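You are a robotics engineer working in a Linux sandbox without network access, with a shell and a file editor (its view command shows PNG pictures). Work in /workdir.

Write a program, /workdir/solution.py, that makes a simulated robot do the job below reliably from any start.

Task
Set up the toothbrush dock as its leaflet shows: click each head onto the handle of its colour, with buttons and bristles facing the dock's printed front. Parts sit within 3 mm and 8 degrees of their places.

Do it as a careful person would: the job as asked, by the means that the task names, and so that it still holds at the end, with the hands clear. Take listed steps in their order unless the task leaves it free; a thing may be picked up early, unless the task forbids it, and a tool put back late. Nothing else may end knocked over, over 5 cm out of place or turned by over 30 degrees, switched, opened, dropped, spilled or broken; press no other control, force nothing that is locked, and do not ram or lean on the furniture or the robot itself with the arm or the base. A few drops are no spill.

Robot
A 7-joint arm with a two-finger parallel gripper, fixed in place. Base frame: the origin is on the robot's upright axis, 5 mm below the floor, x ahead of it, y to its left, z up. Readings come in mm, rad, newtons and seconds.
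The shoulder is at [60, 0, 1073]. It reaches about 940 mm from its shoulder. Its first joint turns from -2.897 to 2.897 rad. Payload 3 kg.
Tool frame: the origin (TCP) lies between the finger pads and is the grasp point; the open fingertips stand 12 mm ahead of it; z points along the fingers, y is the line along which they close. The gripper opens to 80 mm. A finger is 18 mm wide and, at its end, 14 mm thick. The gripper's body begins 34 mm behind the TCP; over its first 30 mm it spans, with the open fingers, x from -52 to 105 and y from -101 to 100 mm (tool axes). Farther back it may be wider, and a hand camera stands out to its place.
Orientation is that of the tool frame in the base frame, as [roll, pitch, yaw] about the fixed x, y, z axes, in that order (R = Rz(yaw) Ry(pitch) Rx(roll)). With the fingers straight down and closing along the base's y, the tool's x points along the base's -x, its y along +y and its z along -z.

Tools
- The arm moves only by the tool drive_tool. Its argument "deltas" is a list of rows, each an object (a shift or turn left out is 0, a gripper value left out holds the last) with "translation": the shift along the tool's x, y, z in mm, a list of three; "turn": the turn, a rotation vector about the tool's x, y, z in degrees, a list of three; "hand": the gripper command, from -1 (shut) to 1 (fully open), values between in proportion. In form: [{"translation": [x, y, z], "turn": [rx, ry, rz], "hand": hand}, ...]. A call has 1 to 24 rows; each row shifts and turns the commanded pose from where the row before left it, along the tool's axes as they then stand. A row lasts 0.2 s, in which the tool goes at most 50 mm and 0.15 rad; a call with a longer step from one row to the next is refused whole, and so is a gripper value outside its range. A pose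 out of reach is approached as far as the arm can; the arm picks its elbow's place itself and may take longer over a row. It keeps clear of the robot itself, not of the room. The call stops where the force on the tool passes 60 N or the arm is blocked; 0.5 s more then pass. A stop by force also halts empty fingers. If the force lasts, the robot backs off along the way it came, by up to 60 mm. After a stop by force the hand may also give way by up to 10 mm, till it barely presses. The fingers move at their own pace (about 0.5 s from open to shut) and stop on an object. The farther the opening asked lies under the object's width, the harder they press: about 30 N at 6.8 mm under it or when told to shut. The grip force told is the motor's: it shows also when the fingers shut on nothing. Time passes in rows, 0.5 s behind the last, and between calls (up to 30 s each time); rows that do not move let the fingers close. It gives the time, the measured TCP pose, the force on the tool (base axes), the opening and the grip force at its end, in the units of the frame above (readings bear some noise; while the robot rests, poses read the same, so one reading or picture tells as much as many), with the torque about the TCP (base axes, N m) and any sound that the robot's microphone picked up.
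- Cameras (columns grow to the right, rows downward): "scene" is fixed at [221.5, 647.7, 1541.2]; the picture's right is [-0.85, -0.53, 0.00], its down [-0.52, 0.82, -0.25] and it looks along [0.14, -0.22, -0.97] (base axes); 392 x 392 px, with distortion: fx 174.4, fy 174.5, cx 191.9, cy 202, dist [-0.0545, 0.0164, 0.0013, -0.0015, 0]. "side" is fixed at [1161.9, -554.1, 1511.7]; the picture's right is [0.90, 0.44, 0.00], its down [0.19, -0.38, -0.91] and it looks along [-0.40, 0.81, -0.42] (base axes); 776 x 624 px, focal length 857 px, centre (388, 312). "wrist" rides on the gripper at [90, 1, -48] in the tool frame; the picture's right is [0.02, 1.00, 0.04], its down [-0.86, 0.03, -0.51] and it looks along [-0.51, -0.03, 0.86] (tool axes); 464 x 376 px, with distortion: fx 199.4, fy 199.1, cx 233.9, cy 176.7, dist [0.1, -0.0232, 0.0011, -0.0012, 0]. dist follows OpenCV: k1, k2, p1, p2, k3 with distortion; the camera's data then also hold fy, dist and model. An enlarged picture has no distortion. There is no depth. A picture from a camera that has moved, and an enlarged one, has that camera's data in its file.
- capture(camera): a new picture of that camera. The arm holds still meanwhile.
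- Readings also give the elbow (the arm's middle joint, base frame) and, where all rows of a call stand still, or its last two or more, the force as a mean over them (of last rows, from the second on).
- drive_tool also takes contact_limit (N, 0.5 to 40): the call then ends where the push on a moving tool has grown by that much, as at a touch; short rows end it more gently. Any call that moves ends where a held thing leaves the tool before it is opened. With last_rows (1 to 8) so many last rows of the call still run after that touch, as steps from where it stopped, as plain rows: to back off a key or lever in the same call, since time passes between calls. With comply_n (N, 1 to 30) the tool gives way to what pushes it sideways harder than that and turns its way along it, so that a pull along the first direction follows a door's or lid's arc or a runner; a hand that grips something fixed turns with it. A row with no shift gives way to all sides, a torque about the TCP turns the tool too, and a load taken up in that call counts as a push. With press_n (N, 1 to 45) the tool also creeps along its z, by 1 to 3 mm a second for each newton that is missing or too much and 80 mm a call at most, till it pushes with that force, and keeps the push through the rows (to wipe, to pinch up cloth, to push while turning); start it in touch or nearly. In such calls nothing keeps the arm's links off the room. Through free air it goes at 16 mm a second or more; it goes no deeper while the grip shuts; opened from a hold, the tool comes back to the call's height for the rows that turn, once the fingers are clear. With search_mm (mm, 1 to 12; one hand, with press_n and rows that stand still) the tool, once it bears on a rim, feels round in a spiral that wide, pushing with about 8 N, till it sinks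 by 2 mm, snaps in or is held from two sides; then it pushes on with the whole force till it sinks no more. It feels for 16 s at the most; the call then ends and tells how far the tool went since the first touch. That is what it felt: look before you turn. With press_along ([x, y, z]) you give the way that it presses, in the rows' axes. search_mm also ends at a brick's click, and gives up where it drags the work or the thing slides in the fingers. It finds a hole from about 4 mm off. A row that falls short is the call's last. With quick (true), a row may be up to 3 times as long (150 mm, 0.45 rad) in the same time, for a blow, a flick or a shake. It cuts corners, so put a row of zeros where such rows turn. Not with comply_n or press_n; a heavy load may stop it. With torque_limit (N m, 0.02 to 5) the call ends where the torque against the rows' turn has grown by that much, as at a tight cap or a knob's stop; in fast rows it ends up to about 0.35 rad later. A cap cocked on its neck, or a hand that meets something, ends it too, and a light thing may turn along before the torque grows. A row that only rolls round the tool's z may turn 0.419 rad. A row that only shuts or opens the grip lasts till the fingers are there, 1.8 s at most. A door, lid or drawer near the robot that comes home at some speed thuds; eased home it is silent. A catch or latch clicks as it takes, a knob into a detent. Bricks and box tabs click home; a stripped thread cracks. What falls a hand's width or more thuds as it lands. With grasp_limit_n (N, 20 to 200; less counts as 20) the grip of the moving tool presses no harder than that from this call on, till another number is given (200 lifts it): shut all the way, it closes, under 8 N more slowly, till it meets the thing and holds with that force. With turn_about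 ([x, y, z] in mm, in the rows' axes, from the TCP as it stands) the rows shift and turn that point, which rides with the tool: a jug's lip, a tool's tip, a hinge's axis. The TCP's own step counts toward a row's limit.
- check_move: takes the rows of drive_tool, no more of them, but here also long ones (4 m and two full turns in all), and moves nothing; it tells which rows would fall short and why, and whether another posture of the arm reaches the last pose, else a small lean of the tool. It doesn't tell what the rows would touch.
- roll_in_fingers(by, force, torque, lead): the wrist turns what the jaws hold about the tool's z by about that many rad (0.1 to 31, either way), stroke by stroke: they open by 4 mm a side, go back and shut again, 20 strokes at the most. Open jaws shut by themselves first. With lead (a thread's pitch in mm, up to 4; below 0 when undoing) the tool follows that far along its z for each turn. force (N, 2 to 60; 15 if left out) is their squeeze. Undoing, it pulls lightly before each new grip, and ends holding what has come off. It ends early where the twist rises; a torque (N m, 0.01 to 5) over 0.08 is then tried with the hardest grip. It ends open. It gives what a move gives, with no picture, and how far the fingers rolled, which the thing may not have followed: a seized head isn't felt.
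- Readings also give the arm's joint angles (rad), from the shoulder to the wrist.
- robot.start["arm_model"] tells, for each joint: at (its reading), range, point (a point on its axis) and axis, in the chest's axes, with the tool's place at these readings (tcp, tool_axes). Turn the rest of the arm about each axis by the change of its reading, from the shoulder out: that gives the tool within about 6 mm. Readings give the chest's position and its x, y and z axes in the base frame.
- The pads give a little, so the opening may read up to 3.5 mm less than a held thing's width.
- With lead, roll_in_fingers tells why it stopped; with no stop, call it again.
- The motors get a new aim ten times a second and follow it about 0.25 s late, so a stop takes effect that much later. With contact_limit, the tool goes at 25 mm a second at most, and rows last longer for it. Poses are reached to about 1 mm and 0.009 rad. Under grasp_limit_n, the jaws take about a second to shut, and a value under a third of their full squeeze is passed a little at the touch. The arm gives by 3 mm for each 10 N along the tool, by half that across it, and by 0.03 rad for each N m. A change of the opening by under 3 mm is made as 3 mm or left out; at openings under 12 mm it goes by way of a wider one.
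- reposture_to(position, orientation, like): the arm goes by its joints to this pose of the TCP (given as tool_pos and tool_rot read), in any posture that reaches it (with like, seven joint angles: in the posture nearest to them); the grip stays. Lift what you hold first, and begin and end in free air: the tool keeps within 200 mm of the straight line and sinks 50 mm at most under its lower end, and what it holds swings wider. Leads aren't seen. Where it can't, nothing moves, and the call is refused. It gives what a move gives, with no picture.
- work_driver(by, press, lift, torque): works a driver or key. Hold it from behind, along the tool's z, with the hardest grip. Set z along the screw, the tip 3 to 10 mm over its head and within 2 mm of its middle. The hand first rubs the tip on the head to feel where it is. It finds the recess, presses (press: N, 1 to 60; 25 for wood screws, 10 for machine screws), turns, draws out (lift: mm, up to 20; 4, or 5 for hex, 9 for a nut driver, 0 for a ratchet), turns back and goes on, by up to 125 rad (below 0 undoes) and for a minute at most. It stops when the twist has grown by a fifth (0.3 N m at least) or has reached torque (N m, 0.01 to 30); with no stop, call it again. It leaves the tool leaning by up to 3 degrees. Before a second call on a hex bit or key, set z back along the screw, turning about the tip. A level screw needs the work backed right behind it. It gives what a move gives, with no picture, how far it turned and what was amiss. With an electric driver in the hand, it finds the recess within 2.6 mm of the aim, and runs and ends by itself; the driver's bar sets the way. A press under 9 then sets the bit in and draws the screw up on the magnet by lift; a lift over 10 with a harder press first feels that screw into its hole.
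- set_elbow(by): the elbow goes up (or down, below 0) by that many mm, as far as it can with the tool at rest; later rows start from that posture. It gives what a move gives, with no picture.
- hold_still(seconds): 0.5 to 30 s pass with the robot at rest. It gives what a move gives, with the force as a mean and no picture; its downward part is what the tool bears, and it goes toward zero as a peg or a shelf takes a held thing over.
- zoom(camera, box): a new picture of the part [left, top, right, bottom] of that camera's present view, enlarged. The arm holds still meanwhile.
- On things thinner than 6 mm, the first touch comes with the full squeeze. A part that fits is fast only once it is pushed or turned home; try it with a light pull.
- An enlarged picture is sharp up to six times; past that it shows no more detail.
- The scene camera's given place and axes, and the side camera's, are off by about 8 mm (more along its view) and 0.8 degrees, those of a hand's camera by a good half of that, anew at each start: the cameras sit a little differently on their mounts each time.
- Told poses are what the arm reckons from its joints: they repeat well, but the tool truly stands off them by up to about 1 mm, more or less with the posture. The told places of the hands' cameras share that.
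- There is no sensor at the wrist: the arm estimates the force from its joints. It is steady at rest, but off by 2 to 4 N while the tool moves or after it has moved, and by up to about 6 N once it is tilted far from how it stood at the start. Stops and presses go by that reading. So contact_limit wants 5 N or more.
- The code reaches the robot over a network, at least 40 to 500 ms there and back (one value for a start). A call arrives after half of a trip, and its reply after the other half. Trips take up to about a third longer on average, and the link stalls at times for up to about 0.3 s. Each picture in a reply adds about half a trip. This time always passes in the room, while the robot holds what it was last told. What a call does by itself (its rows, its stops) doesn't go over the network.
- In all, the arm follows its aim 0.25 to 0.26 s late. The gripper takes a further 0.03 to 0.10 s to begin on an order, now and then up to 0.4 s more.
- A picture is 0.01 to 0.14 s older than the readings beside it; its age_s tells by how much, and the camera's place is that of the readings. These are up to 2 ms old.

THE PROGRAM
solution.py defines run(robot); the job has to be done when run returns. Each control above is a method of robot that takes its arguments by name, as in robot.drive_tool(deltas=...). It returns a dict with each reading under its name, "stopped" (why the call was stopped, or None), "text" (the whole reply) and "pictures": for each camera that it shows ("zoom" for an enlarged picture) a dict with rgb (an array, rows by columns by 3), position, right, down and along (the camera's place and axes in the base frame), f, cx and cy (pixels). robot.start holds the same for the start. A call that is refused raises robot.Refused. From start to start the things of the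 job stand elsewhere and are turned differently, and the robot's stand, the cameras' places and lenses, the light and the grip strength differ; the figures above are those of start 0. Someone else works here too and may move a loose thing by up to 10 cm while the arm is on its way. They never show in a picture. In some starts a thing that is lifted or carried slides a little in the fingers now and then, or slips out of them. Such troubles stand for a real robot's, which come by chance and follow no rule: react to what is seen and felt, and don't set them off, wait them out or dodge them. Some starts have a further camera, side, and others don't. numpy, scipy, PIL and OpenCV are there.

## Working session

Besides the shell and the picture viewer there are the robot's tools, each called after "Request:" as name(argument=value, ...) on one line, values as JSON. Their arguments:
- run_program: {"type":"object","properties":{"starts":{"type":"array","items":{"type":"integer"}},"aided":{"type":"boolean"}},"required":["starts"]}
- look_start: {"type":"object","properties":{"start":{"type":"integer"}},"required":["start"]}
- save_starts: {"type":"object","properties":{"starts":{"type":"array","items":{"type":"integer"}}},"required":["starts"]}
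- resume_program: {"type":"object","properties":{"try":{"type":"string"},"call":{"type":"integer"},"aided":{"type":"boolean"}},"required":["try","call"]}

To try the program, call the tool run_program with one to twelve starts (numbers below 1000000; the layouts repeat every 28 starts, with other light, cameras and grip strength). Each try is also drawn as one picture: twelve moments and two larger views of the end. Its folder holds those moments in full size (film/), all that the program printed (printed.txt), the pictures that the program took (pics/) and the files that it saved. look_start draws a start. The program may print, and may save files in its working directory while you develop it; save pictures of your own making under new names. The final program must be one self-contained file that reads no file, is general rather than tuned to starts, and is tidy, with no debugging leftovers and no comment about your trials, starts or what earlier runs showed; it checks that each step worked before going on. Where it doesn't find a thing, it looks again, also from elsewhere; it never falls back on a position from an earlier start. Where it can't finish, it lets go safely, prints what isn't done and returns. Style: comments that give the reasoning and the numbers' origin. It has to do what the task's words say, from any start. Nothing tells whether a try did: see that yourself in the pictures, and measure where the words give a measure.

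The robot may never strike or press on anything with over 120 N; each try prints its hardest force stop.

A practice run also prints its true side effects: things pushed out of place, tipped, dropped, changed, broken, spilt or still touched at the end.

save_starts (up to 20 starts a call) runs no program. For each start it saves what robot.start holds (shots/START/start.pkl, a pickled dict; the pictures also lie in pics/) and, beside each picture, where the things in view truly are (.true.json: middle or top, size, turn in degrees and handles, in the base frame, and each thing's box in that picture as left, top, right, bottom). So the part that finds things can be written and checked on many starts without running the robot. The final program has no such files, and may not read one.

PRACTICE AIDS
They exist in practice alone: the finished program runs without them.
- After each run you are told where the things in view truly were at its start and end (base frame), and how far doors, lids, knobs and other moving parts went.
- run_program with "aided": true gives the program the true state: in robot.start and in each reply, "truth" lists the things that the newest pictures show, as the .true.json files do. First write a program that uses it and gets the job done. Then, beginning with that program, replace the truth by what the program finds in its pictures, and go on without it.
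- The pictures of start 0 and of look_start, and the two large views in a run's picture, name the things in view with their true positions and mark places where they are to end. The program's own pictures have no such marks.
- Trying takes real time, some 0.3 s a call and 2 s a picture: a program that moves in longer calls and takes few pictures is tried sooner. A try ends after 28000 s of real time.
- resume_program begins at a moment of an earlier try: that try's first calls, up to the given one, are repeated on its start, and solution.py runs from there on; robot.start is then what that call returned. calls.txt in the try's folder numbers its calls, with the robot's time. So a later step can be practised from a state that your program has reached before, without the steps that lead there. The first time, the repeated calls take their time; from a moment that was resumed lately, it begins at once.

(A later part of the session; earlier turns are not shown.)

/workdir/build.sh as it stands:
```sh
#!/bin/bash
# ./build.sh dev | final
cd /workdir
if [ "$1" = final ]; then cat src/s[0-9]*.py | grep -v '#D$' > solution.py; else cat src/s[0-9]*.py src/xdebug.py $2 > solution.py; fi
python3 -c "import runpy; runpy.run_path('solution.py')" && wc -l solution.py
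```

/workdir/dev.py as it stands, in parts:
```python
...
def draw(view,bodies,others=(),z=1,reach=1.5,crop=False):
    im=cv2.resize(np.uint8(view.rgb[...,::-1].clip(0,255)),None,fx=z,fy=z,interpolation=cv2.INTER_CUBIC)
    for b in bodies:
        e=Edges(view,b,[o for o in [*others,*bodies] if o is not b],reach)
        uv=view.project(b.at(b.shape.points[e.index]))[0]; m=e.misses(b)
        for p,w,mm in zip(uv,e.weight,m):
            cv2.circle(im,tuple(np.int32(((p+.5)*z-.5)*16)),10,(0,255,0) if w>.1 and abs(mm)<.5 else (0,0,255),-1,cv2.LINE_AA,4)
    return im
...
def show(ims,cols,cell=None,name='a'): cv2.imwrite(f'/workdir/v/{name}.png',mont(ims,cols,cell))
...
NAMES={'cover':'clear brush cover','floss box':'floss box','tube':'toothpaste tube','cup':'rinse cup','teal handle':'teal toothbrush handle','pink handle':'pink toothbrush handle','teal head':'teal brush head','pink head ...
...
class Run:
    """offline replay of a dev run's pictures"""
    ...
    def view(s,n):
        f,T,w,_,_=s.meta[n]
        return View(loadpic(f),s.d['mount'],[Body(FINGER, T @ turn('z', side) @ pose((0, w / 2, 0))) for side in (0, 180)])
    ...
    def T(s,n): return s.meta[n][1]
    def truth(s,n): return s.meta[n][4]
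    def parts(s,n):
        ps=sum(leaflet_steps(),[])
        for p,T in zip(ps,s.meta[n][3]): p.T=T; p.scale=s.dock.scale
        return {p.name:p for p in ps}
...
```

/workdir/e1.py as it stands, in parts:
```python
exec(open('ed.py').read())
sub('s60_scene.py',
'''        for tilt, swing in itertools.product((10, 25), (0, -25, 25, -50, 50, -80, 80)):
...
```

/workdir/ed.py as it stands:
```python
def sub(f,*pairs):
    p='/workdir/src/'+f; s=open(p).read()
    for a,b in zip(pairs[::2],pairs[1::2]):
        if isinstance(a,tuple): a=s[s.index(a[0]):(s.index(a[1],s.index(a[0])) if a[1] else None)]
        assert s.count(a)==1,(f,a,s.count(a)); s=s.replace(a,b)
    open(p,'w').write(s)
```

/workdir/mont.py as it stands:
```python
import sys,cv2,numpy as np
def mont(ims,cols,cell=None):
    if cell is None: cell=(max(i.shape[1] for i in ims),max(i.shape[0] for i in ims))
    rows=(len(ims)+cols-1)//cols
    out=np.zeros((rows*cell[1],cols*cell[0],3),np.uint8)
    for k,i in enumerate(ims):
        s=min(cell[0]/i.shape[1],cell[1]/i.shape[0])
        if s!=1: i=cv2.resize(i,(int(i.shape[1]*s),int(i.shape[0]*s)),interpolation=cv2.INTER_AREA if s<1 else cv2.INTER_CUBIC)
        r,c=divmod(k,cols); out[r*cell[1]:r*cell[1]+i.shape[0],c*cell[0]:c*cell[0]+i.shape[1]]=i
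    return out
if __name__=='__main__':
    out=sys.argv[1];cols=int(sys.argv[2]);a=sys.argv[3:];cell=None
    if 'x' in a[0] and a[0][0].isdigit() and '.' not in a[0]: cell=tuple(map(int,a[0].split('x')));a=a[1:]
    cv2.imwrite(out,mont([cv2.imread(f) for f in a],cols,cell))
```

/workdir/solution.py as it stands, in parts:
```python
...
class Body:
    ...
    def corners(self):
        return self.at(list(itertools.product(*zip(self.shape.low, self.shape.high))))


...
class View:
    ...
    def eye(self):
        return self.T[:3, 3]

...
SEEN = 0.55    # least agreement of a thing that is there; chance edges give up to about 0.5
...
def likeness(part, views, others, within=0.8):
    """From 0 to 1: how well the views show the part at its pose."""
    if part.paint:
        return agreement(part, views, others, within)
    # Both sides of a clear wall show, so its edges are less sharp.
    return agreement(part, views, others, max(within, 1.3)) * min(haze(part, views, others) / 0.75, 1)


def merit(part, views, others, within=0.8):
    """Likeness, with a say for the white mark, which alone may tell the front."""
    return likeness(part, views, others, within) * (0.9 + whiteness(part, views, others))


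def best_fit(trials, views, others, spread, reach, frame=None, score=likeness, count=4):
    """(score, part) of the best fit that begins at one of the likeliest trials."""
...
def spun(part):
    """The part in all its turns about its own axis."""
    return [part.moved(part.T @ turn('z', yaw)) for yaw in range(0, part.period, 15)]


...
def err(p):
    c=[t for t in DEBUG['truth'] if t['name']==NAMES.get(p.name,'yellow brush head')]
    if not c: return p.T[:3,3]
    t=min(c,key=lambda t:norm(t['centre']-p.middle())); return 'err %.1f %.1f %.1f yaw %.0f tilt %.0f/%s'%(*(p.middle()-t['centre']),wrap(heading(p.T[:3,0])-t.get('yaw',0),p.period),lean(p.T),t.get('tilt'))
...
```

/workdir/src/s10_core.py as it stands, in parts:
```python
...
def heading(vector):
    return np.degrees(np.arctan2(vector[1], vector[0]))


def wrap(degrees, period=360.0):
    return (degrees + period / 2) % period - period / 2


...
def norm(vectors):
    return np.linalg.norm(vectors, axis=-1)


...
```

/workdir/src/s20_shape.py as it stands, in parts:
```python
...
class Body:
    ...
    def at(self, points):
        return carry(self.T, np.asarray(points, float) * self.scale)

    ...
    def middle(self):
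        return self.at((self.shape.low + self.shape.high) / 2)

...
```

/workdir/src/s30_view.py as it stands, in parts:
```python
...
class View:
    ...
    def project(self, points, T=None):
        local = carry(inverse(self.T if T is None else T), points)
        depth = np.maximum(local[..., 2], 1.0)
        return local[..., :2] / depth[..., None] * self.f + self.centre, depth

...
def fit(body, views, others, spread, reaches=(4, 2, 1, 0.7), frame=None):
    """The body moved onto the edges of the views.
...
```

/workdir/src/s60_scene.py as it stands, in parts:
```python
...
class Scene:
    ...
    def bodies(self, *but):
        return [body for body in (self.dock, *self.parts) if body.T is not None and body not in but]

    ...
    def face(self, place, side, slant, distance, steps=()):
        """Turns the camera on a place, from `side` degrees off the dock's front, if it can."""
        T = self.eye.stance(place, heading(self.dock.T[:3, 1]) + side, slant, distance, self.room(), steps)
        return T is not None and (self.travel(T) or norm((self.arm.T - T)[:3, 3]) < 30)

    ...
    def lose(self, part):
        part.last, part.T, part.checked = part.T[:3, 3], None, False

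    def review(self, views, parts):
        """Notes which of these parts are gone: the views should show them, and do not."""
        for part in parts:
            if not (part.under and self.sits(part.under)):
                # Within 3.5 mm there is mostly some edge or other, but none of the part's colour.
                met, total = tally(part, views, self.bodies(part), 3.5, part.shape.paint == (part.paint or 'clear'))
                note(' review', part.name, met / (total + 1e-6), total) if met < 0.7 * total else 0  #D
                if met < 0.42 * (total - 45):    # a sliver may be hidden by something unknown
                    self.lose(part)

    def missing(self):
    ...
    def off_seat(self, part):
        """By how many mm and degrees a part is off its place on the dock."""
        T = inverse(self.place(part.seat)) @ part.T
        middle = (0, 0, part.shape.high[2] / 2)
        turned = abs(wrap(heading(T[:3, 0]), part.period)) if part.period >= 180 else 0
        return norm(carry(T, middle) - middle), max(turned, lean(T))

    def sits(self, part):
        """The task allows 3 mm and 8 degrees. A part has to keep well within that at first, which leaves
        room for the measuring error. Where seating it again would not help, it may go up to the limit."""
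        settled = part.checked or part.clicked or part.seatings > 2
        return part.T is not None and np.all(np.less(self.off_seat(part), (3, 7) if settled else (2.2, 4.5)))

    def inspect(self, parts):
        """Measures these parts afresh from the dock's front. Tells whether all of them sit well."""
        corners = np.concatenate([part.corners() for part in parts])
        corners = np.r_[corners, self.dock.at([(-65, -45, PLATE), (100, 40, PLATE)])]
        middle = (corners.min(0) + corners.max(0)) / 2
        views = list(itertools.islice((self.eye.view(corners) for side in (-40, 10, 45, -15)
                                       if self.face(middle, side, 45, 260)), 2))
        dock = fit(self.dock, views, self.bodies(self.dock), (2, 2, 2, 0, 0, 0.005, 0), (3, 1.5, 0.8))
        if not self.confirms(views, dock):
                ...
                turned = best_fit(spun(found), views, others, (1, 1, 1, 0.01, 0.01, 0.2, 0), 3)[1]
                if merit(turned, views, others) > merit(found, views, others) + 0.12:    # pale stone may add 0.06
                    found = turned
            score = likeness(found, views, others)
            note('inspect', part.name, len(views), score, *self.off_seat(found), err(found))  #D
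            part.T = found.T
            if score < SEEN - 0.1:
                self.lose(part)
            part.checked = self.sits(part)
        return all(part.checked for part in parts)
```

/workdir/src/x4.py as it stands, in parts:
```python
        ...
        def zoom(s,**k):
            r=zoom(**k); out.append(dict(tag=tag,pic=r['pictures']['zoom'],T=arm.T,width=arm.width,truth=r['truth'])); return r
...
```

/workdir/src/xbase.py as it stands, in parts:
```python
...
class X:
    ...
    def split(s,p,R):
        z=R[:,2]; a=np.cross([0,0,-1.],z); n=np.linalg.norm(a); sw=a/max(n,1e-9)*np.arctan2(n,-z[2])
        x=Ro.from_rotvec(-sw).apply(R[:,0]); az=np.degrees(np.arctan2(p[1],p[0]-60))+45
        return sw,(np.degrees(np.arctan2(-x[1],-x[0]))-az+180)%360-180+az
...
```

Request:
run_program(starts=[18,46,47,48,49,74], aided=true)

```text
start 18: the program ran to its end; ended at 1281 s after 702 calls; force stops 0; side effects: none; picture: runs/041_start18/film.png
truly, at the start (base frame, mm): toothbrush dock middle [662.0, 157.0, 850.0], turned -44.0 degrees; teal toothbrush handle middle [505.0, 519.0, 902.0], turned -63.0 degrees; pink toothbrush handle middle [468.0, 567.0, 902.0], turned -80.0 degrees; yellow brush head middle [399.0, 512.0, 864.0], turned 143.0 degrees; yellow brush head middle [422.0, 438.0, 864.0], turned -80.0 degrees; clear brush cover middle [537.0, 457.0, 872.0], turned 97.0 degrees; floss box middle [488.0, 375.0, 853.0], turned -87.0 degrees; toothpaste tube middle [526.0, 340.0, 886.0], turned -5.0 degrees; rinse cup middle [572.0, 395.0, 867.0], turned 100.0 degrees; teal brush head middle [447.0, 400.0, 864.0], turned -143.0 degrees; pink brush head middle [418.0, 490.0, 864.0], turned 14.0 degrees; toothbrush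 tray middle [494.0, 456.0, 838.0], turned -52.0 degrees
truly, at the end (base frame, mm): toothbrush dock middle [662.0, 157.0, 850.0], turned -44.0 degrees; teal toothbrush handle middle [636.0, 194.0, 917.0], turned -43.0 degrees; pink toothbrush handle middle [675.0, 157.0, 917.0], turned -48.0 degrees; yellow brush head middle [739.0, 114.0, 888.0], turned -43.0 degrees; yellow brush head middle [722.0, 130.0, 888.0], turned -44.0 degrees; clear brush cover middle [731.0, 123.0, 887.0], turned -44.0 degrees; floss box middle [684.0, 93.0, 869.0], turned 136.0 degrees; toothpaste tube middle [737.0, 57.0, 902.0], turned -44.0 degrees; rinse cup middle [583.0, 232.0, 883.0], turned 121.0 degrees; teal brush head middle [636.0, 194.0, 998.0], turned -44.0 degrees; pink brush head middle [675.0, 157.0, 998.0], turned -44.0 degrees; printer power key middle [854.0, 134.0, 872.0], slid to -0.0 (shut 0.0, open 2.0); next name key middle [887.0, 125.0, 872.0], slid to -0.0 (shut 0.0, open 2.0); print key middle [919.0, 116.0, 872.0], slid to -0.0 (shut 0.0, open 2.0); label printer middle [919.0, 174.0, 850.0], turned -16.0 degrees; tape cover middle [914.0, 220.0, 872.0], turned to -0.0 degrees (shut 0.0, open 115.0)
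truly, parts that move: printer power key slides from 0 (shut) to 2 (open) mm: -0 at the start, -0 to -0 on the way, -0 at the end; next name key slides from 0 (shut) to 2 (open) mm: -0 at the start, -0 to -0 on the way, -0 at the end; print key slides from 0 (shut) to 2 (open) mm: -0 at the start, -0 to -0 on the way, -0 at the end; tape cover turns from 0 (shut) to 115 (open) degrees: -0 at the start, -0 to -0 on the way, -0 at the end; left drawer slides from 0 (shut) to 340 (open) mm: 0 at the start, 0 to 0 on the way, 0 at the end; scale tare button slides from 0 (shut) to 2 (open) mm: -0 at the start, -0 to -0 on the way, -0 at the end; soap dispenser pump slides from 0 (shut) to 13 (open) mm: -0 at the start, -0 to -0 on the way, -0 at the end

start 46: the program ran to its end; ended at 726 s after 458 calls; force stops 0; side effects: none; picture: runs/041_start46/film.png
truly, at the start (base frame, mm): toothbrush dock middle [662.0, 157.0, 850.0], turned -44.0 degrees; teal toothbrush handle middle [505.0, 519.0, 902.0], turned -63.0 degrees; pink toothbrush handle middle [468.0, 567.0, 902.0], turned -80.0 degrees; yellow brush head middle [399.0, 512.0, 864.0], turned 143.0 degrees; yellow brush head middle [422.0, 438.0, 864.0], turned -80.0 degrees; clear brush cover middle [537.0, 457.0, 872.0], turned 97.0 degrees; floss box middle [488.0, 375.0, 853.0], turned -87.0 degrees; toothpaste tube middle [526.0, 340.0, 886.0], turned -5.0 degrees; rinse cup middle [572.0, 395.0, 867.0], turned 100.0 degrees; teal brush head middle [447.0, 400.0, 864.0], turned -143.0 degrees; pink brush head middle [418.0, 490.0, 864.0], turned 14.0 degrees; printer power key middle [854.0, 134.0, 872.0], slid to -0.0 (shut 0.0, open 2.0); next name key middle [887.0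, 125.0, 872.0], slid to -0.0 (shut 0.0, open 2.0); print key middle [919.0, 116.0, 872.0], slid to -0.0 (shut 0.0, open 2.0); label printer middle [919.0, 174.0, 850.0], turned -16.0 degrees
truly, at the end (base frame, mm): toothbrush dock middle [662.0, 157.0, 850.0], turned -44.0 degrees; teal toothbrush handle middle [636.0, 194.0, 917.0], turned -42.0 degrees; pink toothbrush handle middle [675.0, 157.0, 917.0], turned -47.0 degrees; yellow brush head middle [739.0, 114.0, 888.0], turned -44.0 degrees; yellow brush head middle [722.0, 130.0, 888.0], turned -43.0 degrees; clear brush cover middle [731.0, 123.0, 887.0], turned 135.0 degrees; floss box middle [683.0, 92.0, 869.0], turned 136.0 degrees; toothpaste tube middle [736.0, 56.0, 902.0], turned -44.0 degrees; rinse cup middle [583.0, 232.0, 883.0], turned 94.0 degrees; teal brush head middle [636.0, 194.0, 998.0], turned -45.0 degrees; pink brush head middle [675.0, 156.0, 998.0], turned -44.0 degrees; printer power key middle [854.0, 134.0, 872.0], slid to -0.0 (shut 0.0, open 2.0); next name key middle [887.0, 125.0, 872.0], slid to -0.0 (shut 0.0, open 2.0); print key middle [919.0, 116.0, 872.0], slid to -0.0 (shut 0.0, open 2.0); label printer middle [919.0, 174.0, 850.0], turned -16.0 degrees; tape cover middle [914.0, 220.0, 872.0], turned to -0.0 degrees (shut 0.0, open 115.0)
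truly, parts that move: printer power key slides from 0 (shut) to 2 (open) mm: -0 at the start, -0 to -0 on the way, -0 at the end; next name key slides from 0 (shut) to 2 (open) mm: -0 at the start, -0 to -0 on the way, -0 at the end; print key slides from 0 (shut) to 2 (open) mm: -0 at the start, -0 to -0 on the way, -0 at the end; left drawer slides from 0 (shut) to 340 (open) mm: 0 at the start, 0 to 0 on the way, 0 at the end; tape cover turns from 0 (shut) to 115 (open) degrees: -0 at the start, -0 to -0 on the way, -0 at the end; scale tare button slides from 0 (shut) to 2 (open) mm: -0 at the start, -0 to -0 on the way, -0 at the end; soap dispenser pump slides from 0 (shut) to 13 (open) mm: -0 at the start, -0 to -0 on the way, -0 at the end

start 47: the program ran to its end; ended at 968 s after 535 calls; force stops 0; side effects: none; picture: runs/041_start47/film.png
truly, at the start (base frame, mm): toothbrush dock middle [604.0, 232.0, 838.0], turned -51.0 degrees; teal toothbrush handle middle [450.0, 558.0, 887.0], turned 84.0 degrees; pink toothbrush handle middle [421.0, 609.0, 887.0], turned -112.0 degrees; yellow brush head middle [339.0, 524.0, 851.0], turned -7.0 degrees; yellow brush head middle [376.0, 469.0, 851.0], turned -109.0 degrees; clear brush cover middle [469.0, 519.0, 858.0], turned -146.0 degrees; floss box middle [424.0, 445.0, 841.0], turned -177.0 degrees; toothpaste tube middle [444.0, 386.0, 872.0], turned 104.0 degrees; rinse cup middle [502.0, 451.0, 854.0], turned 0.0 degrees; teal brush head middle [324.0, 555.0, 851.0], turned 132.0 degrees; pink brush head middle [370.0, 518.0, 851.0], turned -91.0 degrees; toothbrush dock leaflet middle [820.0, -120.0, 949.0], turned -57.0 degrees
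truly, at the end (base frame, mm): toothbrush dock middle [603.0, 231.0, 838.0], turned -52.0 degrees; teal toothbrush handle middle [584.0, 270.0, 902.0], turned -51.0 degrees; pink toothbrush handle middle [615.0, 229.0, 902.0], turned -53.0 degrees; yellow brush head middle [670.0, 180.0, 874.0], turned -52.0 degrees; yellow brush head middle [656.0, 197.0, 874.0], turned -51.0 degrees; clear brush cover middle [664.0, 189.0, 873.0], turned -53.0 degrees; floss box middle [615.0, 167.0, 856.0], turned 129.0 degrees; toothpaste tube middle [660.0, 126.0, 887.0], turned -52.0 degrees; rinse cup middle [538.0, 313.0, 869.0], turned -65.0 degrees; teal brush head middle [583.0, 269.0, 980.0], turned -53.0 degrees; pink brush head middle [615.0, 228.0, 980.0], turned -50.0 degrees; printer power key middle [821.0, 297.0, 861.0], slid to -0.0 (shut 0.0, open 2.0); next name key middle [849.0, 277.0, 861.0], slid to -0.0 (shut 0.0, open 2.0); print key middle [877.0, 258.0, 861.0], slid to -0.0 (shut 0.0, open 2.0); teaspoon middle [760.0, 373.0, 823.0], turned 65.0 degrees; thermometer key middle [879.0, 78.0, 827.0], slid to -0.0 (shut 0.0, open 1.0)
truly, parts that move: printer power key slides from 0 (shut) to 2 (open) mm: -0 at the start, -0 to -0 on the way, -0 at the end; next name key slides from 0 (shut) to 2 (open) mm: -0 at the start, -0 to -0 on the way, -0 at the end; left drawer slides from 0 (shut) to 340 (open) mm: 0 at the start, 0 to 0 on the way, 0 at the end; print key slides from 0 (shut) to 2 (open) mm: -0 at the start, -0 to -0 on the way, -0 at the end; scale tare button slides from 0 (shut) to 2 (open) mm: -0 at the start, -0 to -0 on the way, -0 at the end; thermometer key slides from 0 (shut) to 1 (open) mm: -0 at the start, -0 to -0 on the way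, -0 at the end

start 48: the program ran to its end; ended at 1030 s after 543 calls; force stops 0; side effects: none; picture: runs/041_start48/film.png
truly, at the start (base frame, mm): toothbrush dock middle [675.0, 295.0, 832.0], turned -66.0 degrees; teal toothbrush handle middle [559.0, 625.0, 883.0], turned 10.0 degrees; pink toothbrush handle middle [533.0, 680.0, 883.0], turned -107.0 degrees; yellow brush head middle [508.0, 536.0, 846.0], turned -151.0 degrees; yellow brush head middle [473.0, 600.0, 846.0], turned 3.0 degrees; clear brush cover middle [567.0, 558.0, 853.0], turned 83.0 degrees; floss box middle [498.0, 494.0, 835.0], turned -91.0 degrees; toothpaste tube middle [540.0, 448.0, 868.0], turned 159.0 degrees; rinse cup middle [630.0, 493.0, 849.0], turned 0.0 degrees; teal brush head middle [482.0, 561.0, 846.0], turned -111.0 degrees; pink brush head middle [463.0, 628.0, 846.0], turned 127.0 degrees; toothbrush dock leaflet middle [871.0, -68.0, 943.0], turned -61.0 degrees
truly, at the end (base frame, mm): toothbrush dock middle [675.0, 295.0, 832.0], turned -66.0 degrees; teal toothbrush handle middle [665.0, 338.0, 899.0], turned -65.0 degrees; pink toothbrush handle middle [687.0, 290.0, 899.0], turned -68.0 degrees; yellow brush head middle [729.0, 226.0, 869.0], turned -66.0 degrees; yellow brush head middle [720.0, 248.0, 869.0], turned -66.0 degrees; clear brush cover middle [725.0, 238.0, 869.0], turned 114.0 degrees; floss box middle [670.0, 228.0, 851.0], turned 114.0 degrees; toothpaste tube middle [705.0, 174.0, 883.0], turned 114.0 degrees; rinse cup middle [631.0, 394.0, 864.0], turned 100.0 degrees; teal brush head middle [664.0, 338.0, 979.0], turned -66.0 degrees; pink brush head middle [686.0, 290.0, 979.0], turned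 -67.0 degrees; print key middle [844.0, 347.0, 854.0], slid to -0.0 (shut 0.0, open 2.0); next name key middle [839.0, 381.0, 854.0], slid to -0.0 (shut 0.0, open 2.0); printer power key middle [833.0, 414.0, 854.0], slid to -0.0 (shut 0.0, open 2.0); label printer middle [897.0, 373.0, 832.0], turned -80.0 degrees; teaspoon middle [773.0, 466.0, 817.0], turned 27.0 degrees
truly, parts that move: scale tare button slides from 0 (shut) to 2 (open) mm: -0 at the start, -0 to -0 on the way, -0 at the end; print key slides from 0 (shut) to 2 (open) mm: -0 at the start, -0 to -0 on the way, -0 at the end; next name key slides from 0 (shut) to 2 (open) mm: -0 at the start, -0 to -0 on the way, -0 at the end; printer power key slides from 0 (shut) to 2 (open) mm: -0 at the start, -0 to -0 on the way, -0 at the end; tape cover turns from 0 (shut) to 115 (open) degrees: -0 at the start, -0 to -0 on the way, -0 at the end; left drawer slides from 0 (shut) to 340 (open) mm: 0 at the start, 0 to 0 on the way, 0 at the end
Stopped: the pink head is clicked on, but does not sit true.
Not done: the pink head has not been seen in its place.

start 49: the program ran to its end; ended at 796 s after 483 calls; force stops 0; side effects: none; picture: runs/041_start49/film.png
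truly, at the start (base frame, mm): toothbrush dock middle [543.0, 399.0, 837.0], turned -26.0 degrees; teal toothbrush handle middle [252.0, 644.0, 886.0], turned 38.0 degrees; pink toothbrush handle middle [205.0, 678.0, 886.0], turned -93.0 degrees; yellow brush head middle [217.0, 530.0, 850.0], turned -101.0 degrees; yellow brush head middle [160.0, 615.0, 850.0], turned 152.0 degrees; clear brush cover middle [297.0, 596.0, 857.0], turned 129.0 degrees; floss box middle [260.0, 509.0, 839.0], turned -43.0 degrees; toothpaste tube middle [317.0, 485.0, 871.0], turned 166.0 degrees; rinse cup middle [347.0, 543.0, 853.0], turned -50.0 degrees; teal brush head middle [207.0, 568.0, 850.0], turned -47.0 degrees; pink brush head middle [158.0, 582.0, 850.0], turned 42.0 degrees; toothbrush tray middle [258.0, 583.0, 825.0], turned -36.0 degrees
truly, at the end (base frame, mm): toothbrush dock middle [543.0, 399.0, 837.0], turned -26.0 degrees; teal toothbrush handle middle [509.0, 425.0, 901.0], turned -29.0 degrees; pink toothbrush handle middle [555.0, 402.0, 901.0], turned -20.0 degrees; yellow brush head middle [625.0, 382.0, 872.0], turned -25.0 degrees; yellow brush head middle [605.0, 391.0, 872.0], turned -27.0 degrees; clear brush cover middle [616.0, 387.0, 872.0], turned -27.0 degrees; floss box middle [581.0, 346.0, 854.0], turned -26.0 degrees; toothpaste tube middle [639.0, 328.0, 886.0], turned -27.0 degrees; rinse cup middle [450.0, 445.0, 867.0], turned -25.0 degrees; teal brush head middle [509.0, 424.0, 978.0], turned -25.0 degrees; pink brush head middle [555.0, 402.0, 978.0], turned -28.0 degrees; print key middle [644.0, 556.0, 860.0], slid to -0.0 (shut 0.0, open 2.0); next name key middle [629.0, 587.0, 860.0], slid to -0.0 (shut 0.0, open 2.0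); printer power key middle [614.0, 618.0, 860.0], slid to -0.0 (shut 0.0, open 2.0); label printer middle [687.0, 595.0, 837.0], turned -64.0 degrees; tape cover middle [718.0, 630.0, 859.0], turned to -0.0 degrees (shut 0.0, open 115.0)
truly, parts that move: print key slides from 0 (shut) to 2 (open) mm: -0 at the start, -0 to -0 on the way, -0 at the end; next name key slides from 0 (shut) to 2 (open) mm: -0 at the start, -0 to -0 on the way, -0 at the end; printer power key slides from 0 (shut) to 2 (open) mm: -0 at the start, -0 to -0 on the way, -0 at the end; tape cover turns from 0 (shut) to 115 (open) degrees: -0 at the start, -0 to -0 on the way, -0 at the end; scale tare button slides from 0 (shut) to 2 (open) mm: -0 at the start, -0 to -0 on the way, -0 at the end; left drawer slides from 0 (shut) to 340 (open) mm: 0 at the start, 0 to 0 on the way, 0 at the end; thermometer key slides from 0 (shut) to 2 (open) mm: -0 at the start, -0 to -0 on the way, -0 at the end

start 74: the program ran to its end; ended at 938 s after 486 calls; force stops 0; side effects: none; picture: runs/041_start74/film.png
truly, at the start (base frame, mm): toothbrush dock middle [662.0, 157.0, 850.0], turned -44.0 degrees; teal toothbrush handle middle [505.0, 519.0, 902.0], turned -63.0 degrees; pink toothbrush handle middle [468.0, 567.0, 902.0], turned -80.0 degrees; yellow brush head middle [399.0, 512.0, 864.0], turned 143.0 degrees; yellow brush head middle [422.0, 438.0, 864.0], turned -80.0 degrees; clear brush cover middle [536.0, 457.0, 872.0], turned 97.0 degrees; floss box middle [488.0, 376.0, 853.0], turned -86.0 degrees; toothpaste tube middle [526.0, 341.0, 886.0], turned -5.0 degrees; rinse cup middle [571.0, 396.0, 867.0], turned 100.0 degrees; teal brush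 head middle [447.0, 401.0, 864.0], turned -143.0 degrees; pink brush head middle [418.0, 490.0, 864.0], turned 14.0 degrees; toothbrush dock leaflet middle [922.0, -208.0, 961.0], turned -56.0 degrees
truly, at the end (base frame, mm): toothbrush dock middle [662.0, 157.0, 850.0], turned -44.0 degrees; teal toothbrush handle middle [636.0, 194.0, 917.0], turned -42.0 degrees; pink toothbrush handle middle [675.0, 157.0, 917.0], turned -45.0 degrees; yellow brush head middle [738.0, 114.0, 888.0], turned -46.0 degrees; yellow brush head middle [722.0, 130.0, 888.0], turned -45.0 degrees; clear brush cover middle [732.0, 123.0, 887.0], turned -45.0 degrees; floss box middle [683.0, 93.0, 869.0], turned 136.0 degrees; toothpaste tube middle [736.0, 56.0, 902.0], turned 136.0 degrees; rinse cup middle [584.0, 232.0, 883.0], turned 129.0 degrees; teal brush head middle [635.0, 194.0, 998.0], turned -45.0 degrees; pink brush head middle [675.0, 156.0, 998.0], turned -44.0 degrees; printer power key middle [854.0, 135.0, 872.0], slid to -0.0 (shut 0.0, open 2.0); next name key middle [887.0, 125.0, 872.0], slid to -0.0 (shut 0.0, open 2.0); print key middle [919.0, 116.0, 872.0], slid to -0.0 (shut 0.0, open 2.0); label printer middle [919.0, 174.0, 850.0], turned -16.0 degrees; tape cover middle [914.0, 220.0, 872.0], turned to -0.0 degrees (shut 0.0, open 115.0)
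truly, parts that move: printer power key slides from 0 (shut) to 2 (open) mm: -0 at the start, -0 to -0 on the way, -0 at the end; next name key slides from 0 (shut) to 2 (open) mm: -0 at the start, -0 to -0 on the way, -0 at the end; print key slides from 0 (shut) to 2 (open) mm: -0 at the start, -0 to -0 on the way, -0 at the end; left drawer slides from 0 (shut) to 340 (open) mm: 0 at the start, 0 to 0 on the way, 0 at the end; tape cover turns from 0 (shut) to 115 (open) degrees: -0 at the start, -0 to -0 on the way, -0 at the end; scale tare button slides from 0 (shut) to 2 (open) mm: -0 at the start, -0 to -0 on the way, -0 at the end; soap dispenser pump slides from 0 (shut) to 13 (open) mm: -0 at the start, -0 to -0 on the way, -0 at the end
```

```bash
cd /workdir; python3 jd.py 041; tail -12 runs/041_start48/log.txt | cut -c1-150; grep -v "   push" runs/041_start49/log.txt | awk '$1>=335' | cut -c1-150
```

```text
041_start18 worst 1.8 4 [] snaps 2 702 
     257 TROUBLE a move ended early (stopped in row 4: the held thing left the tool; the commanded pose is now the measured one)
     262 MOVED floss box 10.30 [488.0 375.0 853.0] [497.0 379.0 850.0] 66.00 90 tcp [615.8 145.6 1077.2]
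     297 fallen! floss box 5 0.98 err -0.5 -1.0 -0.3 yaw 57 tilt 90/90
     309 TROUBLE a move ended early (stopped in row 6: the held thing left the tool; the commanded pose is now the measured one)
     315 TROUBLE the cup slipped out of the fingers
     342 fallen! cup 5 0.95 err -0.7 -1.0 -0.6 yaw -16 tilt 0/0
     606 MOVED toothbrush tray 2.24 [494.0 456.0 838.0] [492.0 455.0 838.0] -51.00 0 tcp [445.0 401.4 936.6]
041_start46 worst 1.4 3 [] snaps 2 458 
     362 MOVED toothbrush tray 2.24 [494.0 456.0 838.0] [492.0 455.0 838.0] -51.00 0 tcp [444.7 401.8 938.1]
041_start47 worst 1.4 2 [] snaps 2 535 
041_start48 worst 1.3 2 [] snaps 2 543 Stopped: the pink head is clicked on, but does not sit true.|Not done:
     527 TROUBLE the pink head is clicked on, but does not sit true
     532 TROUBLE the pink head is clicked on, but does not sit true
     537 TROUBLE the pink head is clicked on, but does not sit true
     542 TROUBLE the pink head is clicked on, but does not sit true
041_start49 worst 1.9 6 ['pink toothbrush handle 1.6 6'] snaps 2 483 
041_start74 worst 1.6 2 [] snaps 2 486 
     390 MOVED toothbrush tray 2.24 [494.0 456.0 838.0] [492.0 455.0 838.0] -51.00 0 tcp [446.8 402.9 937.0]
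527 inspect pink head 2 0.78 0.30 7.55 err 0.9 -0.3 1.5 yaw -7 tilt 0/0
527 TROUBLE the pink head is clicked on, but does not sit true
532 confirm 0.79
532 dock anew 0 0 [675.1 295.0 810.8]
532 TROUBLE the pink head is clicked on, but does not sit true
537 confirm 0.79
537 dock anew 0 0 [674.9 295.0 810.8]
537 TROUBLE the pink head is clicked on, but does not sit true
542 confirm 0.79
542 dock anew 0 0 [675.3 295.1 810.8]
542 TROUBLE the pink head is clicked on, but does not sit true
543 end 1064.01 106.70 137
341 plan pink handle 1 3.40 [-150.0 10.0 0.0 0.0 99.2] [10.0 10.0 20.0] 0.00
346  see [-0.9 -0.4 0.4 0.0 0.0 -3.2] 0.83 err 0.4 1.6 0.5 yaw -5 tilt 0/0
349  see [-0.1 -0.2 0.0 0.0 0.0 -1.6] 0.81 err 0.3 1.7 0.5 yaw -6 tilt 0/0
352  shut 21.60 25.39 43.50
356  held [0.1 1.1 0.0 0.6 -0.1 -0.1] 0.90 err -0.4 0.3 0.7 yaw -6 tilt 1/1 21.60 43.90
357  base [0.0 0.2 -0.0 0.0 -0.0 -0.0] 0.80
359  held [0.1 0.7 0.0 0.5 -0.0 -0.1] 0.82 err -0.4 0.4 0.9 yaw -6 tilt 0/1 21.60 43.60
360  base [-0.2 -0.3 -0.1 0.0 -0.0 -0.0] 0.78
382 unwind [0.7 -0.3 -0.0 2.2 -0.0 1.2 0.0] [0.7 -0.4 0.0 2.2 0.0 1.4 -0.0]  0.1|joint angles: [0.735, -0.449, 0.005, 2.239, 0.007, 1.351, -0.005]|elb
384 confirm 0.83
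384 inspect teal handle 2 0.85 0.56 3.56 err 1.2 0.5 0.9 yaw -1 tilt 0/0
384 inspect pink handle 2 0.84 0.84 3.98 err 1.4 0.8 1.1 yaw -2 tilt 0/0
384 plan teal head 1 2.27 [-180.0 0.0 0.0 -2.7 54.7] [-45.0 10.0 142.0] 0.00
389  turn 0.90 -0.01 err 0.2 1.5 0.1 yaw -2 tilt 0/0 err 0.3 1.4 0.2 yaw -3 tilt 0/0
390  see [-0.6 0.1 0.7 0.0 0.0 -3.2] 0.90 err 0.2 1.5 0.1 yaw -2 tilt 0/0
393  see [0.1 -0.0 0.2 0.0 0.0 -1.6] 0.88 err 0.2 1.4 0.2 yaw -4 tilt 0/0
396  shut 10.80 11.87 44.30
400  held [0.6 -3.6 0.5 -3.5 -0.7 -0.0] 0.92 err 0.4 0.2 0.8 yaw -1 tilt 4/4 10.80 44.20
401  base [0.2 -0.2 0.0 0.2 -0.1 -0.0] 0.87
403  held [-0.2 -3.5 0.2 -3.4 0.1 -0.1] 0.86 err 0.1 0.4 0.1 yaw -2 tilt 1/0 10.80 43.90
404  base [-0.0 -0.1 0.0 0.3 -0.2 -0.0] 0.87
417 !! None ['heard: snap']
425 plan pink head 1 2.24 [-180.0 10.0 0.0 -2.7 54.7] [10.0 10.0 142.0] 0.00
430  turn 0.92 -0.01 err 0.1 0.4 0.8 yaw -4 tilt 0/0 err 0.1 0.4 0.9 yaw -3 tilt 0/0
431  see [-0.3 -0.4 0.7 0.0 0.0 -0.9] 0.92 err 0.1 0.3 0.7 yaw -4 tilt 0/0
434  see [-0.1 0.1 -0.1 0.0 0.0 -0.1] 0.93 err -0.0 0.3 0.6 yaw -4 tilt 0/0
437  shut 11.00 11.87 44.10
441  held [-0.7 -1.2 0.3 -1.5 0.6 -0.0] 0.93 err 0.4 0.1 1.0 yaw 1 tilt 2/2 10.80 44.20
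442  base [-0.0 -0.0 0.0 0.2 -0.1 0.0] 0.86
444  held [-0.8 -1.2 0.2 -1.6 0.8 -0.0] 0.93 err 0.4 0.0 1.4 yaw 1 tilt 0/1 10.80 43.90
445  base [0.0 -0.2 0.0 0.1 -0.1 0.0] 0.88
459 !! None ['heard: snap']
471 confirm 0.81
471 inspect teal head 2 0.81 0.97 2.04 err 0.6 0.2 1.2 yaw 1 tilt 1/0
471 inspect pink head 2 0.77 1.06 1.76 err 1.2 -0.0 1.2 yaw -0 tilt 0/1
475 confirm 0.84
475 inspect cover 2 0.83 1.19 0.58 err -0.2 0.2 1.1 yaw 1 tilt 1/0
479 confirm 0.80
479 inspect toothpaste tube 2 0.82 1.02 0.49 err 1.2 -0.0 1.6 yaw 1 tilt 0/0
479 inspect floss box 2 0.70 1.10 0.41 err 0.5 -0.4 2.2 yaw -1 tilt 0/0
479 inspect cup 2 0.91 0.22 0.87 err 0.5 0.3 1.1 yaw -1 tilt 1/0
483 confirm 0.85
483 inspect teal handle 2 0.82 0.71 3.71 err 1.3 0.1 0.7 yaw -1 tilt 0/0
483 inspect pink handle 2 0.85 0.86 3.90 err 1.5 0.6 1.0 yaw -3 tilt 0/0
483 end 860.11 91.59 124
```

```bash
cd /workdir && cat > t12.py <<'EOF'
exec(open('dev.py').read())
import re,collections
note=lambda *a:0
R=collections.defaultdict(list)
for d in sorted(glob.glob('runs/03[12359]_*')+glob.glob('runs/041*')):
    try: r=Run(d[5:])
    except Exception: continue
    for l in open(r.dir+'/log.txt'):
        m=re.match(r'(\d+) inspect ([a-z ]+ (head|handle)) 2 .* yaw (-?\d+) tilt',l)
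        if not m: continue
        n=int(m[1]); P=r.parts(n); p=P[m[2]]
        if p.T is None: continue
        i=r.ns.index(n); v=[r.view(k) for k in r.ns[i-1:i+1]]
        others=[b for b in P.values() if b.T is not None and b is not p]+[r.dock]
        c=[t for t in r.truth(n) if t['name']==NAMES.get(p.name,'yellow brush head')]
        if not c: continue
        t=min(c,key=lambda t:norm(t['centre']-p.middle()))
        if norm(t['centre']-p.middle())>4: continue
        e=lambda f:wrap(heading(f.T[:3,0])-t['yaw'])
        f=fit(p,v,others,(2,2,4,.03,.03,.4,0),(5,3,1.5,.8,.6,.6))
        g=[e(fit(f,[w],others,(1,1,1,.01,.01,.2,0),(1,.6,.4,.4))) for w in v]
        R[m[3]+('Y' if 'yellow' in m[2] else '')].append((e(f),*g,np.mean(g)))
for k,v in R.items():
    v=np.array(v); print(k,len(v),'mean',v.mean(0),'sd',v.std(0),'p95',np.percentile(abs(v),95,axis=0),'max',abs(v).max(0))
EOF
time python3 t12.py; python3 - <<'EOF'
import glob,os
d='/workdir/runs/041_start48'
z=[int(l.split()[0]) for l in open(d+'/calls.txt') if 'zoom' in l]
p=sorted(int(os.path.basename(f).split('_')[0]) for f in glob.glob(d+'/pics/*zoom.png'))
print(list(zip(p,z))[-9:])
EOF
```

```text
headY 66 mean [1.44 2.89 0.82 1.86] sd [1.64 3.02 0.94 1.71] p95 [3.92 6.37 2.51 3.76] max [4.25 7.77 3.17 3.99]
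handle 124 mean [-0.12 -0.54  0.45 -0.04] sd [5.88 5.94 6.31 6.07] p95 [2.4  2.94 2.87 2.61] max [63.87 63.72 67.16 65.44]
head 54 mean [ 0.74  2.43 -0.7   0.86] sd [1.9  3.34 1.86 2.34] p95 [4.07 6.94 4.6  4.58] max [ 6.83 10.26  6.76  8.51]
[(548, 501), (573, 525), (575, 527), (578, 530), (580, 532), (583, 535), (585, 537), (588, 540), (591, 542)]
real	1m6.687s
user	1m4.877s
sys	0m0.435s
```

```bash
cd /workdir && cat > /tmp/v.py <<'EOF'
exec(open('dev.py').read())
r=Run('041_start48'); P=r.parts(527); p=P['pink head']; v=[r.view(525),r.view(527)]
others=[b for b in P.values() if b.T is not None and b is not p]+[r.dock]
f=fit(p,v,others,(2,2,4,.03,.03,.4,0),(5,3,1.5,.8,.6,.6))
ims=[]
for w in v:
    ims.append(np.uint8(w.rgb[...,::-1])); im=draw(w,[f],others,z=7); u=np.int32(w.project(f.at((0,0,55)))[0]*7); u=np.maximum(u,[232,188]); ims.append(im[u[1]-188:u[1]+188,u[0]-232:u[0]+232]); print(w.f)
show(ims,4,(380,308))
EOF
python3 /tmp/v.py
```

```text
397.8
510.2
```

View /workdir/v/a.png

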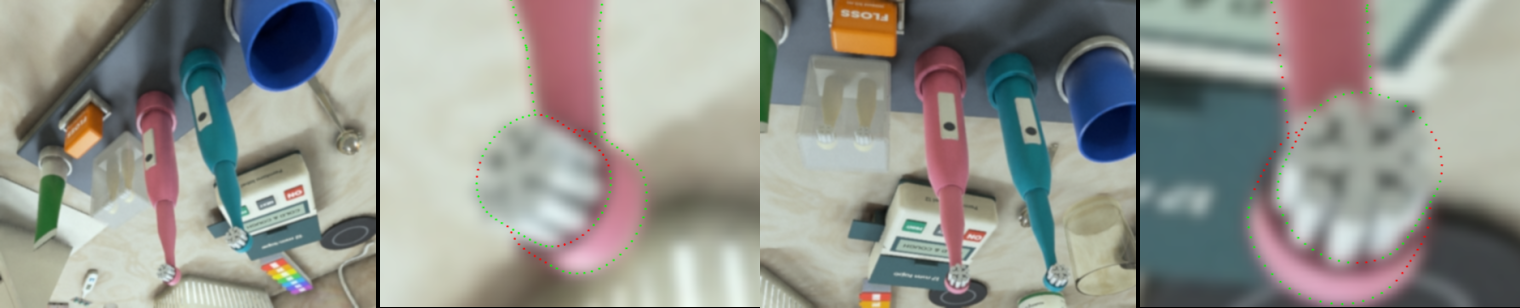

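```bash
cd /workdir && cat > /tmp/e.py <<'EOF'
exec(open('ed.py').read())
sub('s60_scene.py',
("""        for part in parts:
            others = self.bodies(part)
            # Few edges""","            part.checked = self.sits(part)"),
"""        for part in parts:
            score = self.remeasure(part, views)
            if not self.sits(part):    # these views are coarse, so it gets a closer look before it is touched again
                close = [self.eye.view(part.corners()) for side in (-15, 20) if self.face(part.middle(), side, 45, 220)]
                score = self.remeasure(part, views + close)
            if score < SEEN - 0.1:
                self.lose(part)
""",
"    def inspect(self, parts):",
'''    def remeasure(self, part, views):
        """Fits a seated part to these views, and gives its likeness."""
        others = self.bodies(part)
        # Few edges tell a round part's turn, so it is left quite free, lest the expected one prevail.
        found = fit(part, views, others, (2, 2, 4, 0.03, 0.03, 0.4, 0), (5, 3, 1.5, 0.8, 0.6, 0.6))
        if part.period == 360:
            turned = best_fit(spun(found), views, others, (1, 1, 1, 0.01, 0.01, 0.2, 0), 3)[1]
            if merit(turned, views, others) > merit(found, views, others) + 0.12:    # pale stone may add 0.06
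                found = turned
        note('inspect', part.name, len(views), likeness(found, views, others), *self.off_seat(found), err(found))  #D
        part.T = found.T
        return likeness(part, views, others)

    def inspect(self, parts):''')
EOF
python3 /tmp/e.py && ./build.sh dev && sed -i 's/            if not self.sits(part):    # these views/            if True:    # these views/' solution.py && python3 -c "import runpy; runpy.run_path('solution.py')" && sed -n '/    def inspect/,/^# ----/p' solution.py; grep -v '#D$' src/s*.py -h | awk 'length>120'
```

```text
2168 solution.py
    def inspect(self, parts):
        """Measures these parts afresh from the dock's front. Tells whether all of them sit well."""
        corners = np.concatenate([part.corners() for part in parts])
        corners = np.r_[corners, self.dock.at([(-65, -45, PLATE), (100, 40, PLATE)])]
        middle = (corners.min(0) + corners.max(0)) / 2
        views = list(itertools.islice((self.eye.view(corners) for side in (-40, 10, 45, -15)
                                       if self.face(middle, side, 45, 260)), 2))
        dock = fit(self.dock, views, self.bodies(self.dock), (2, 2, 2, 0, 0, 0.005, 0), (3, 1.5, 0.8))
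        if not self.confirms(views, dock):
            raise Trouble('the dock is not seen at its place')
        for view in views:    # the dock cannot have risen, so that much is the camera's error
            view.T = shifted(view.T, UP * (self.dock.T - dock.T)[2, 3])
        dock.T[2, 3] = self.dock.T[2, 3]
        self.move_dock(dock)
        for part in parts:
            score = self.remeasure(part, views)
            if True:    # these views are coarse, so it gets a closer look before it is touched again
                close = [self.eye.view(part.corners()) for side in (-15, 20) if self.face(part.middle(), side, 45, 220)]
                score = self.remeasure(part, views + close)
            if score < SEEN - 0.1:
                self.lose(part)
            part.checked = self.sits(part)
        return all(part.checked for part in parts)


# ----------------------------------------------------------------------------
```

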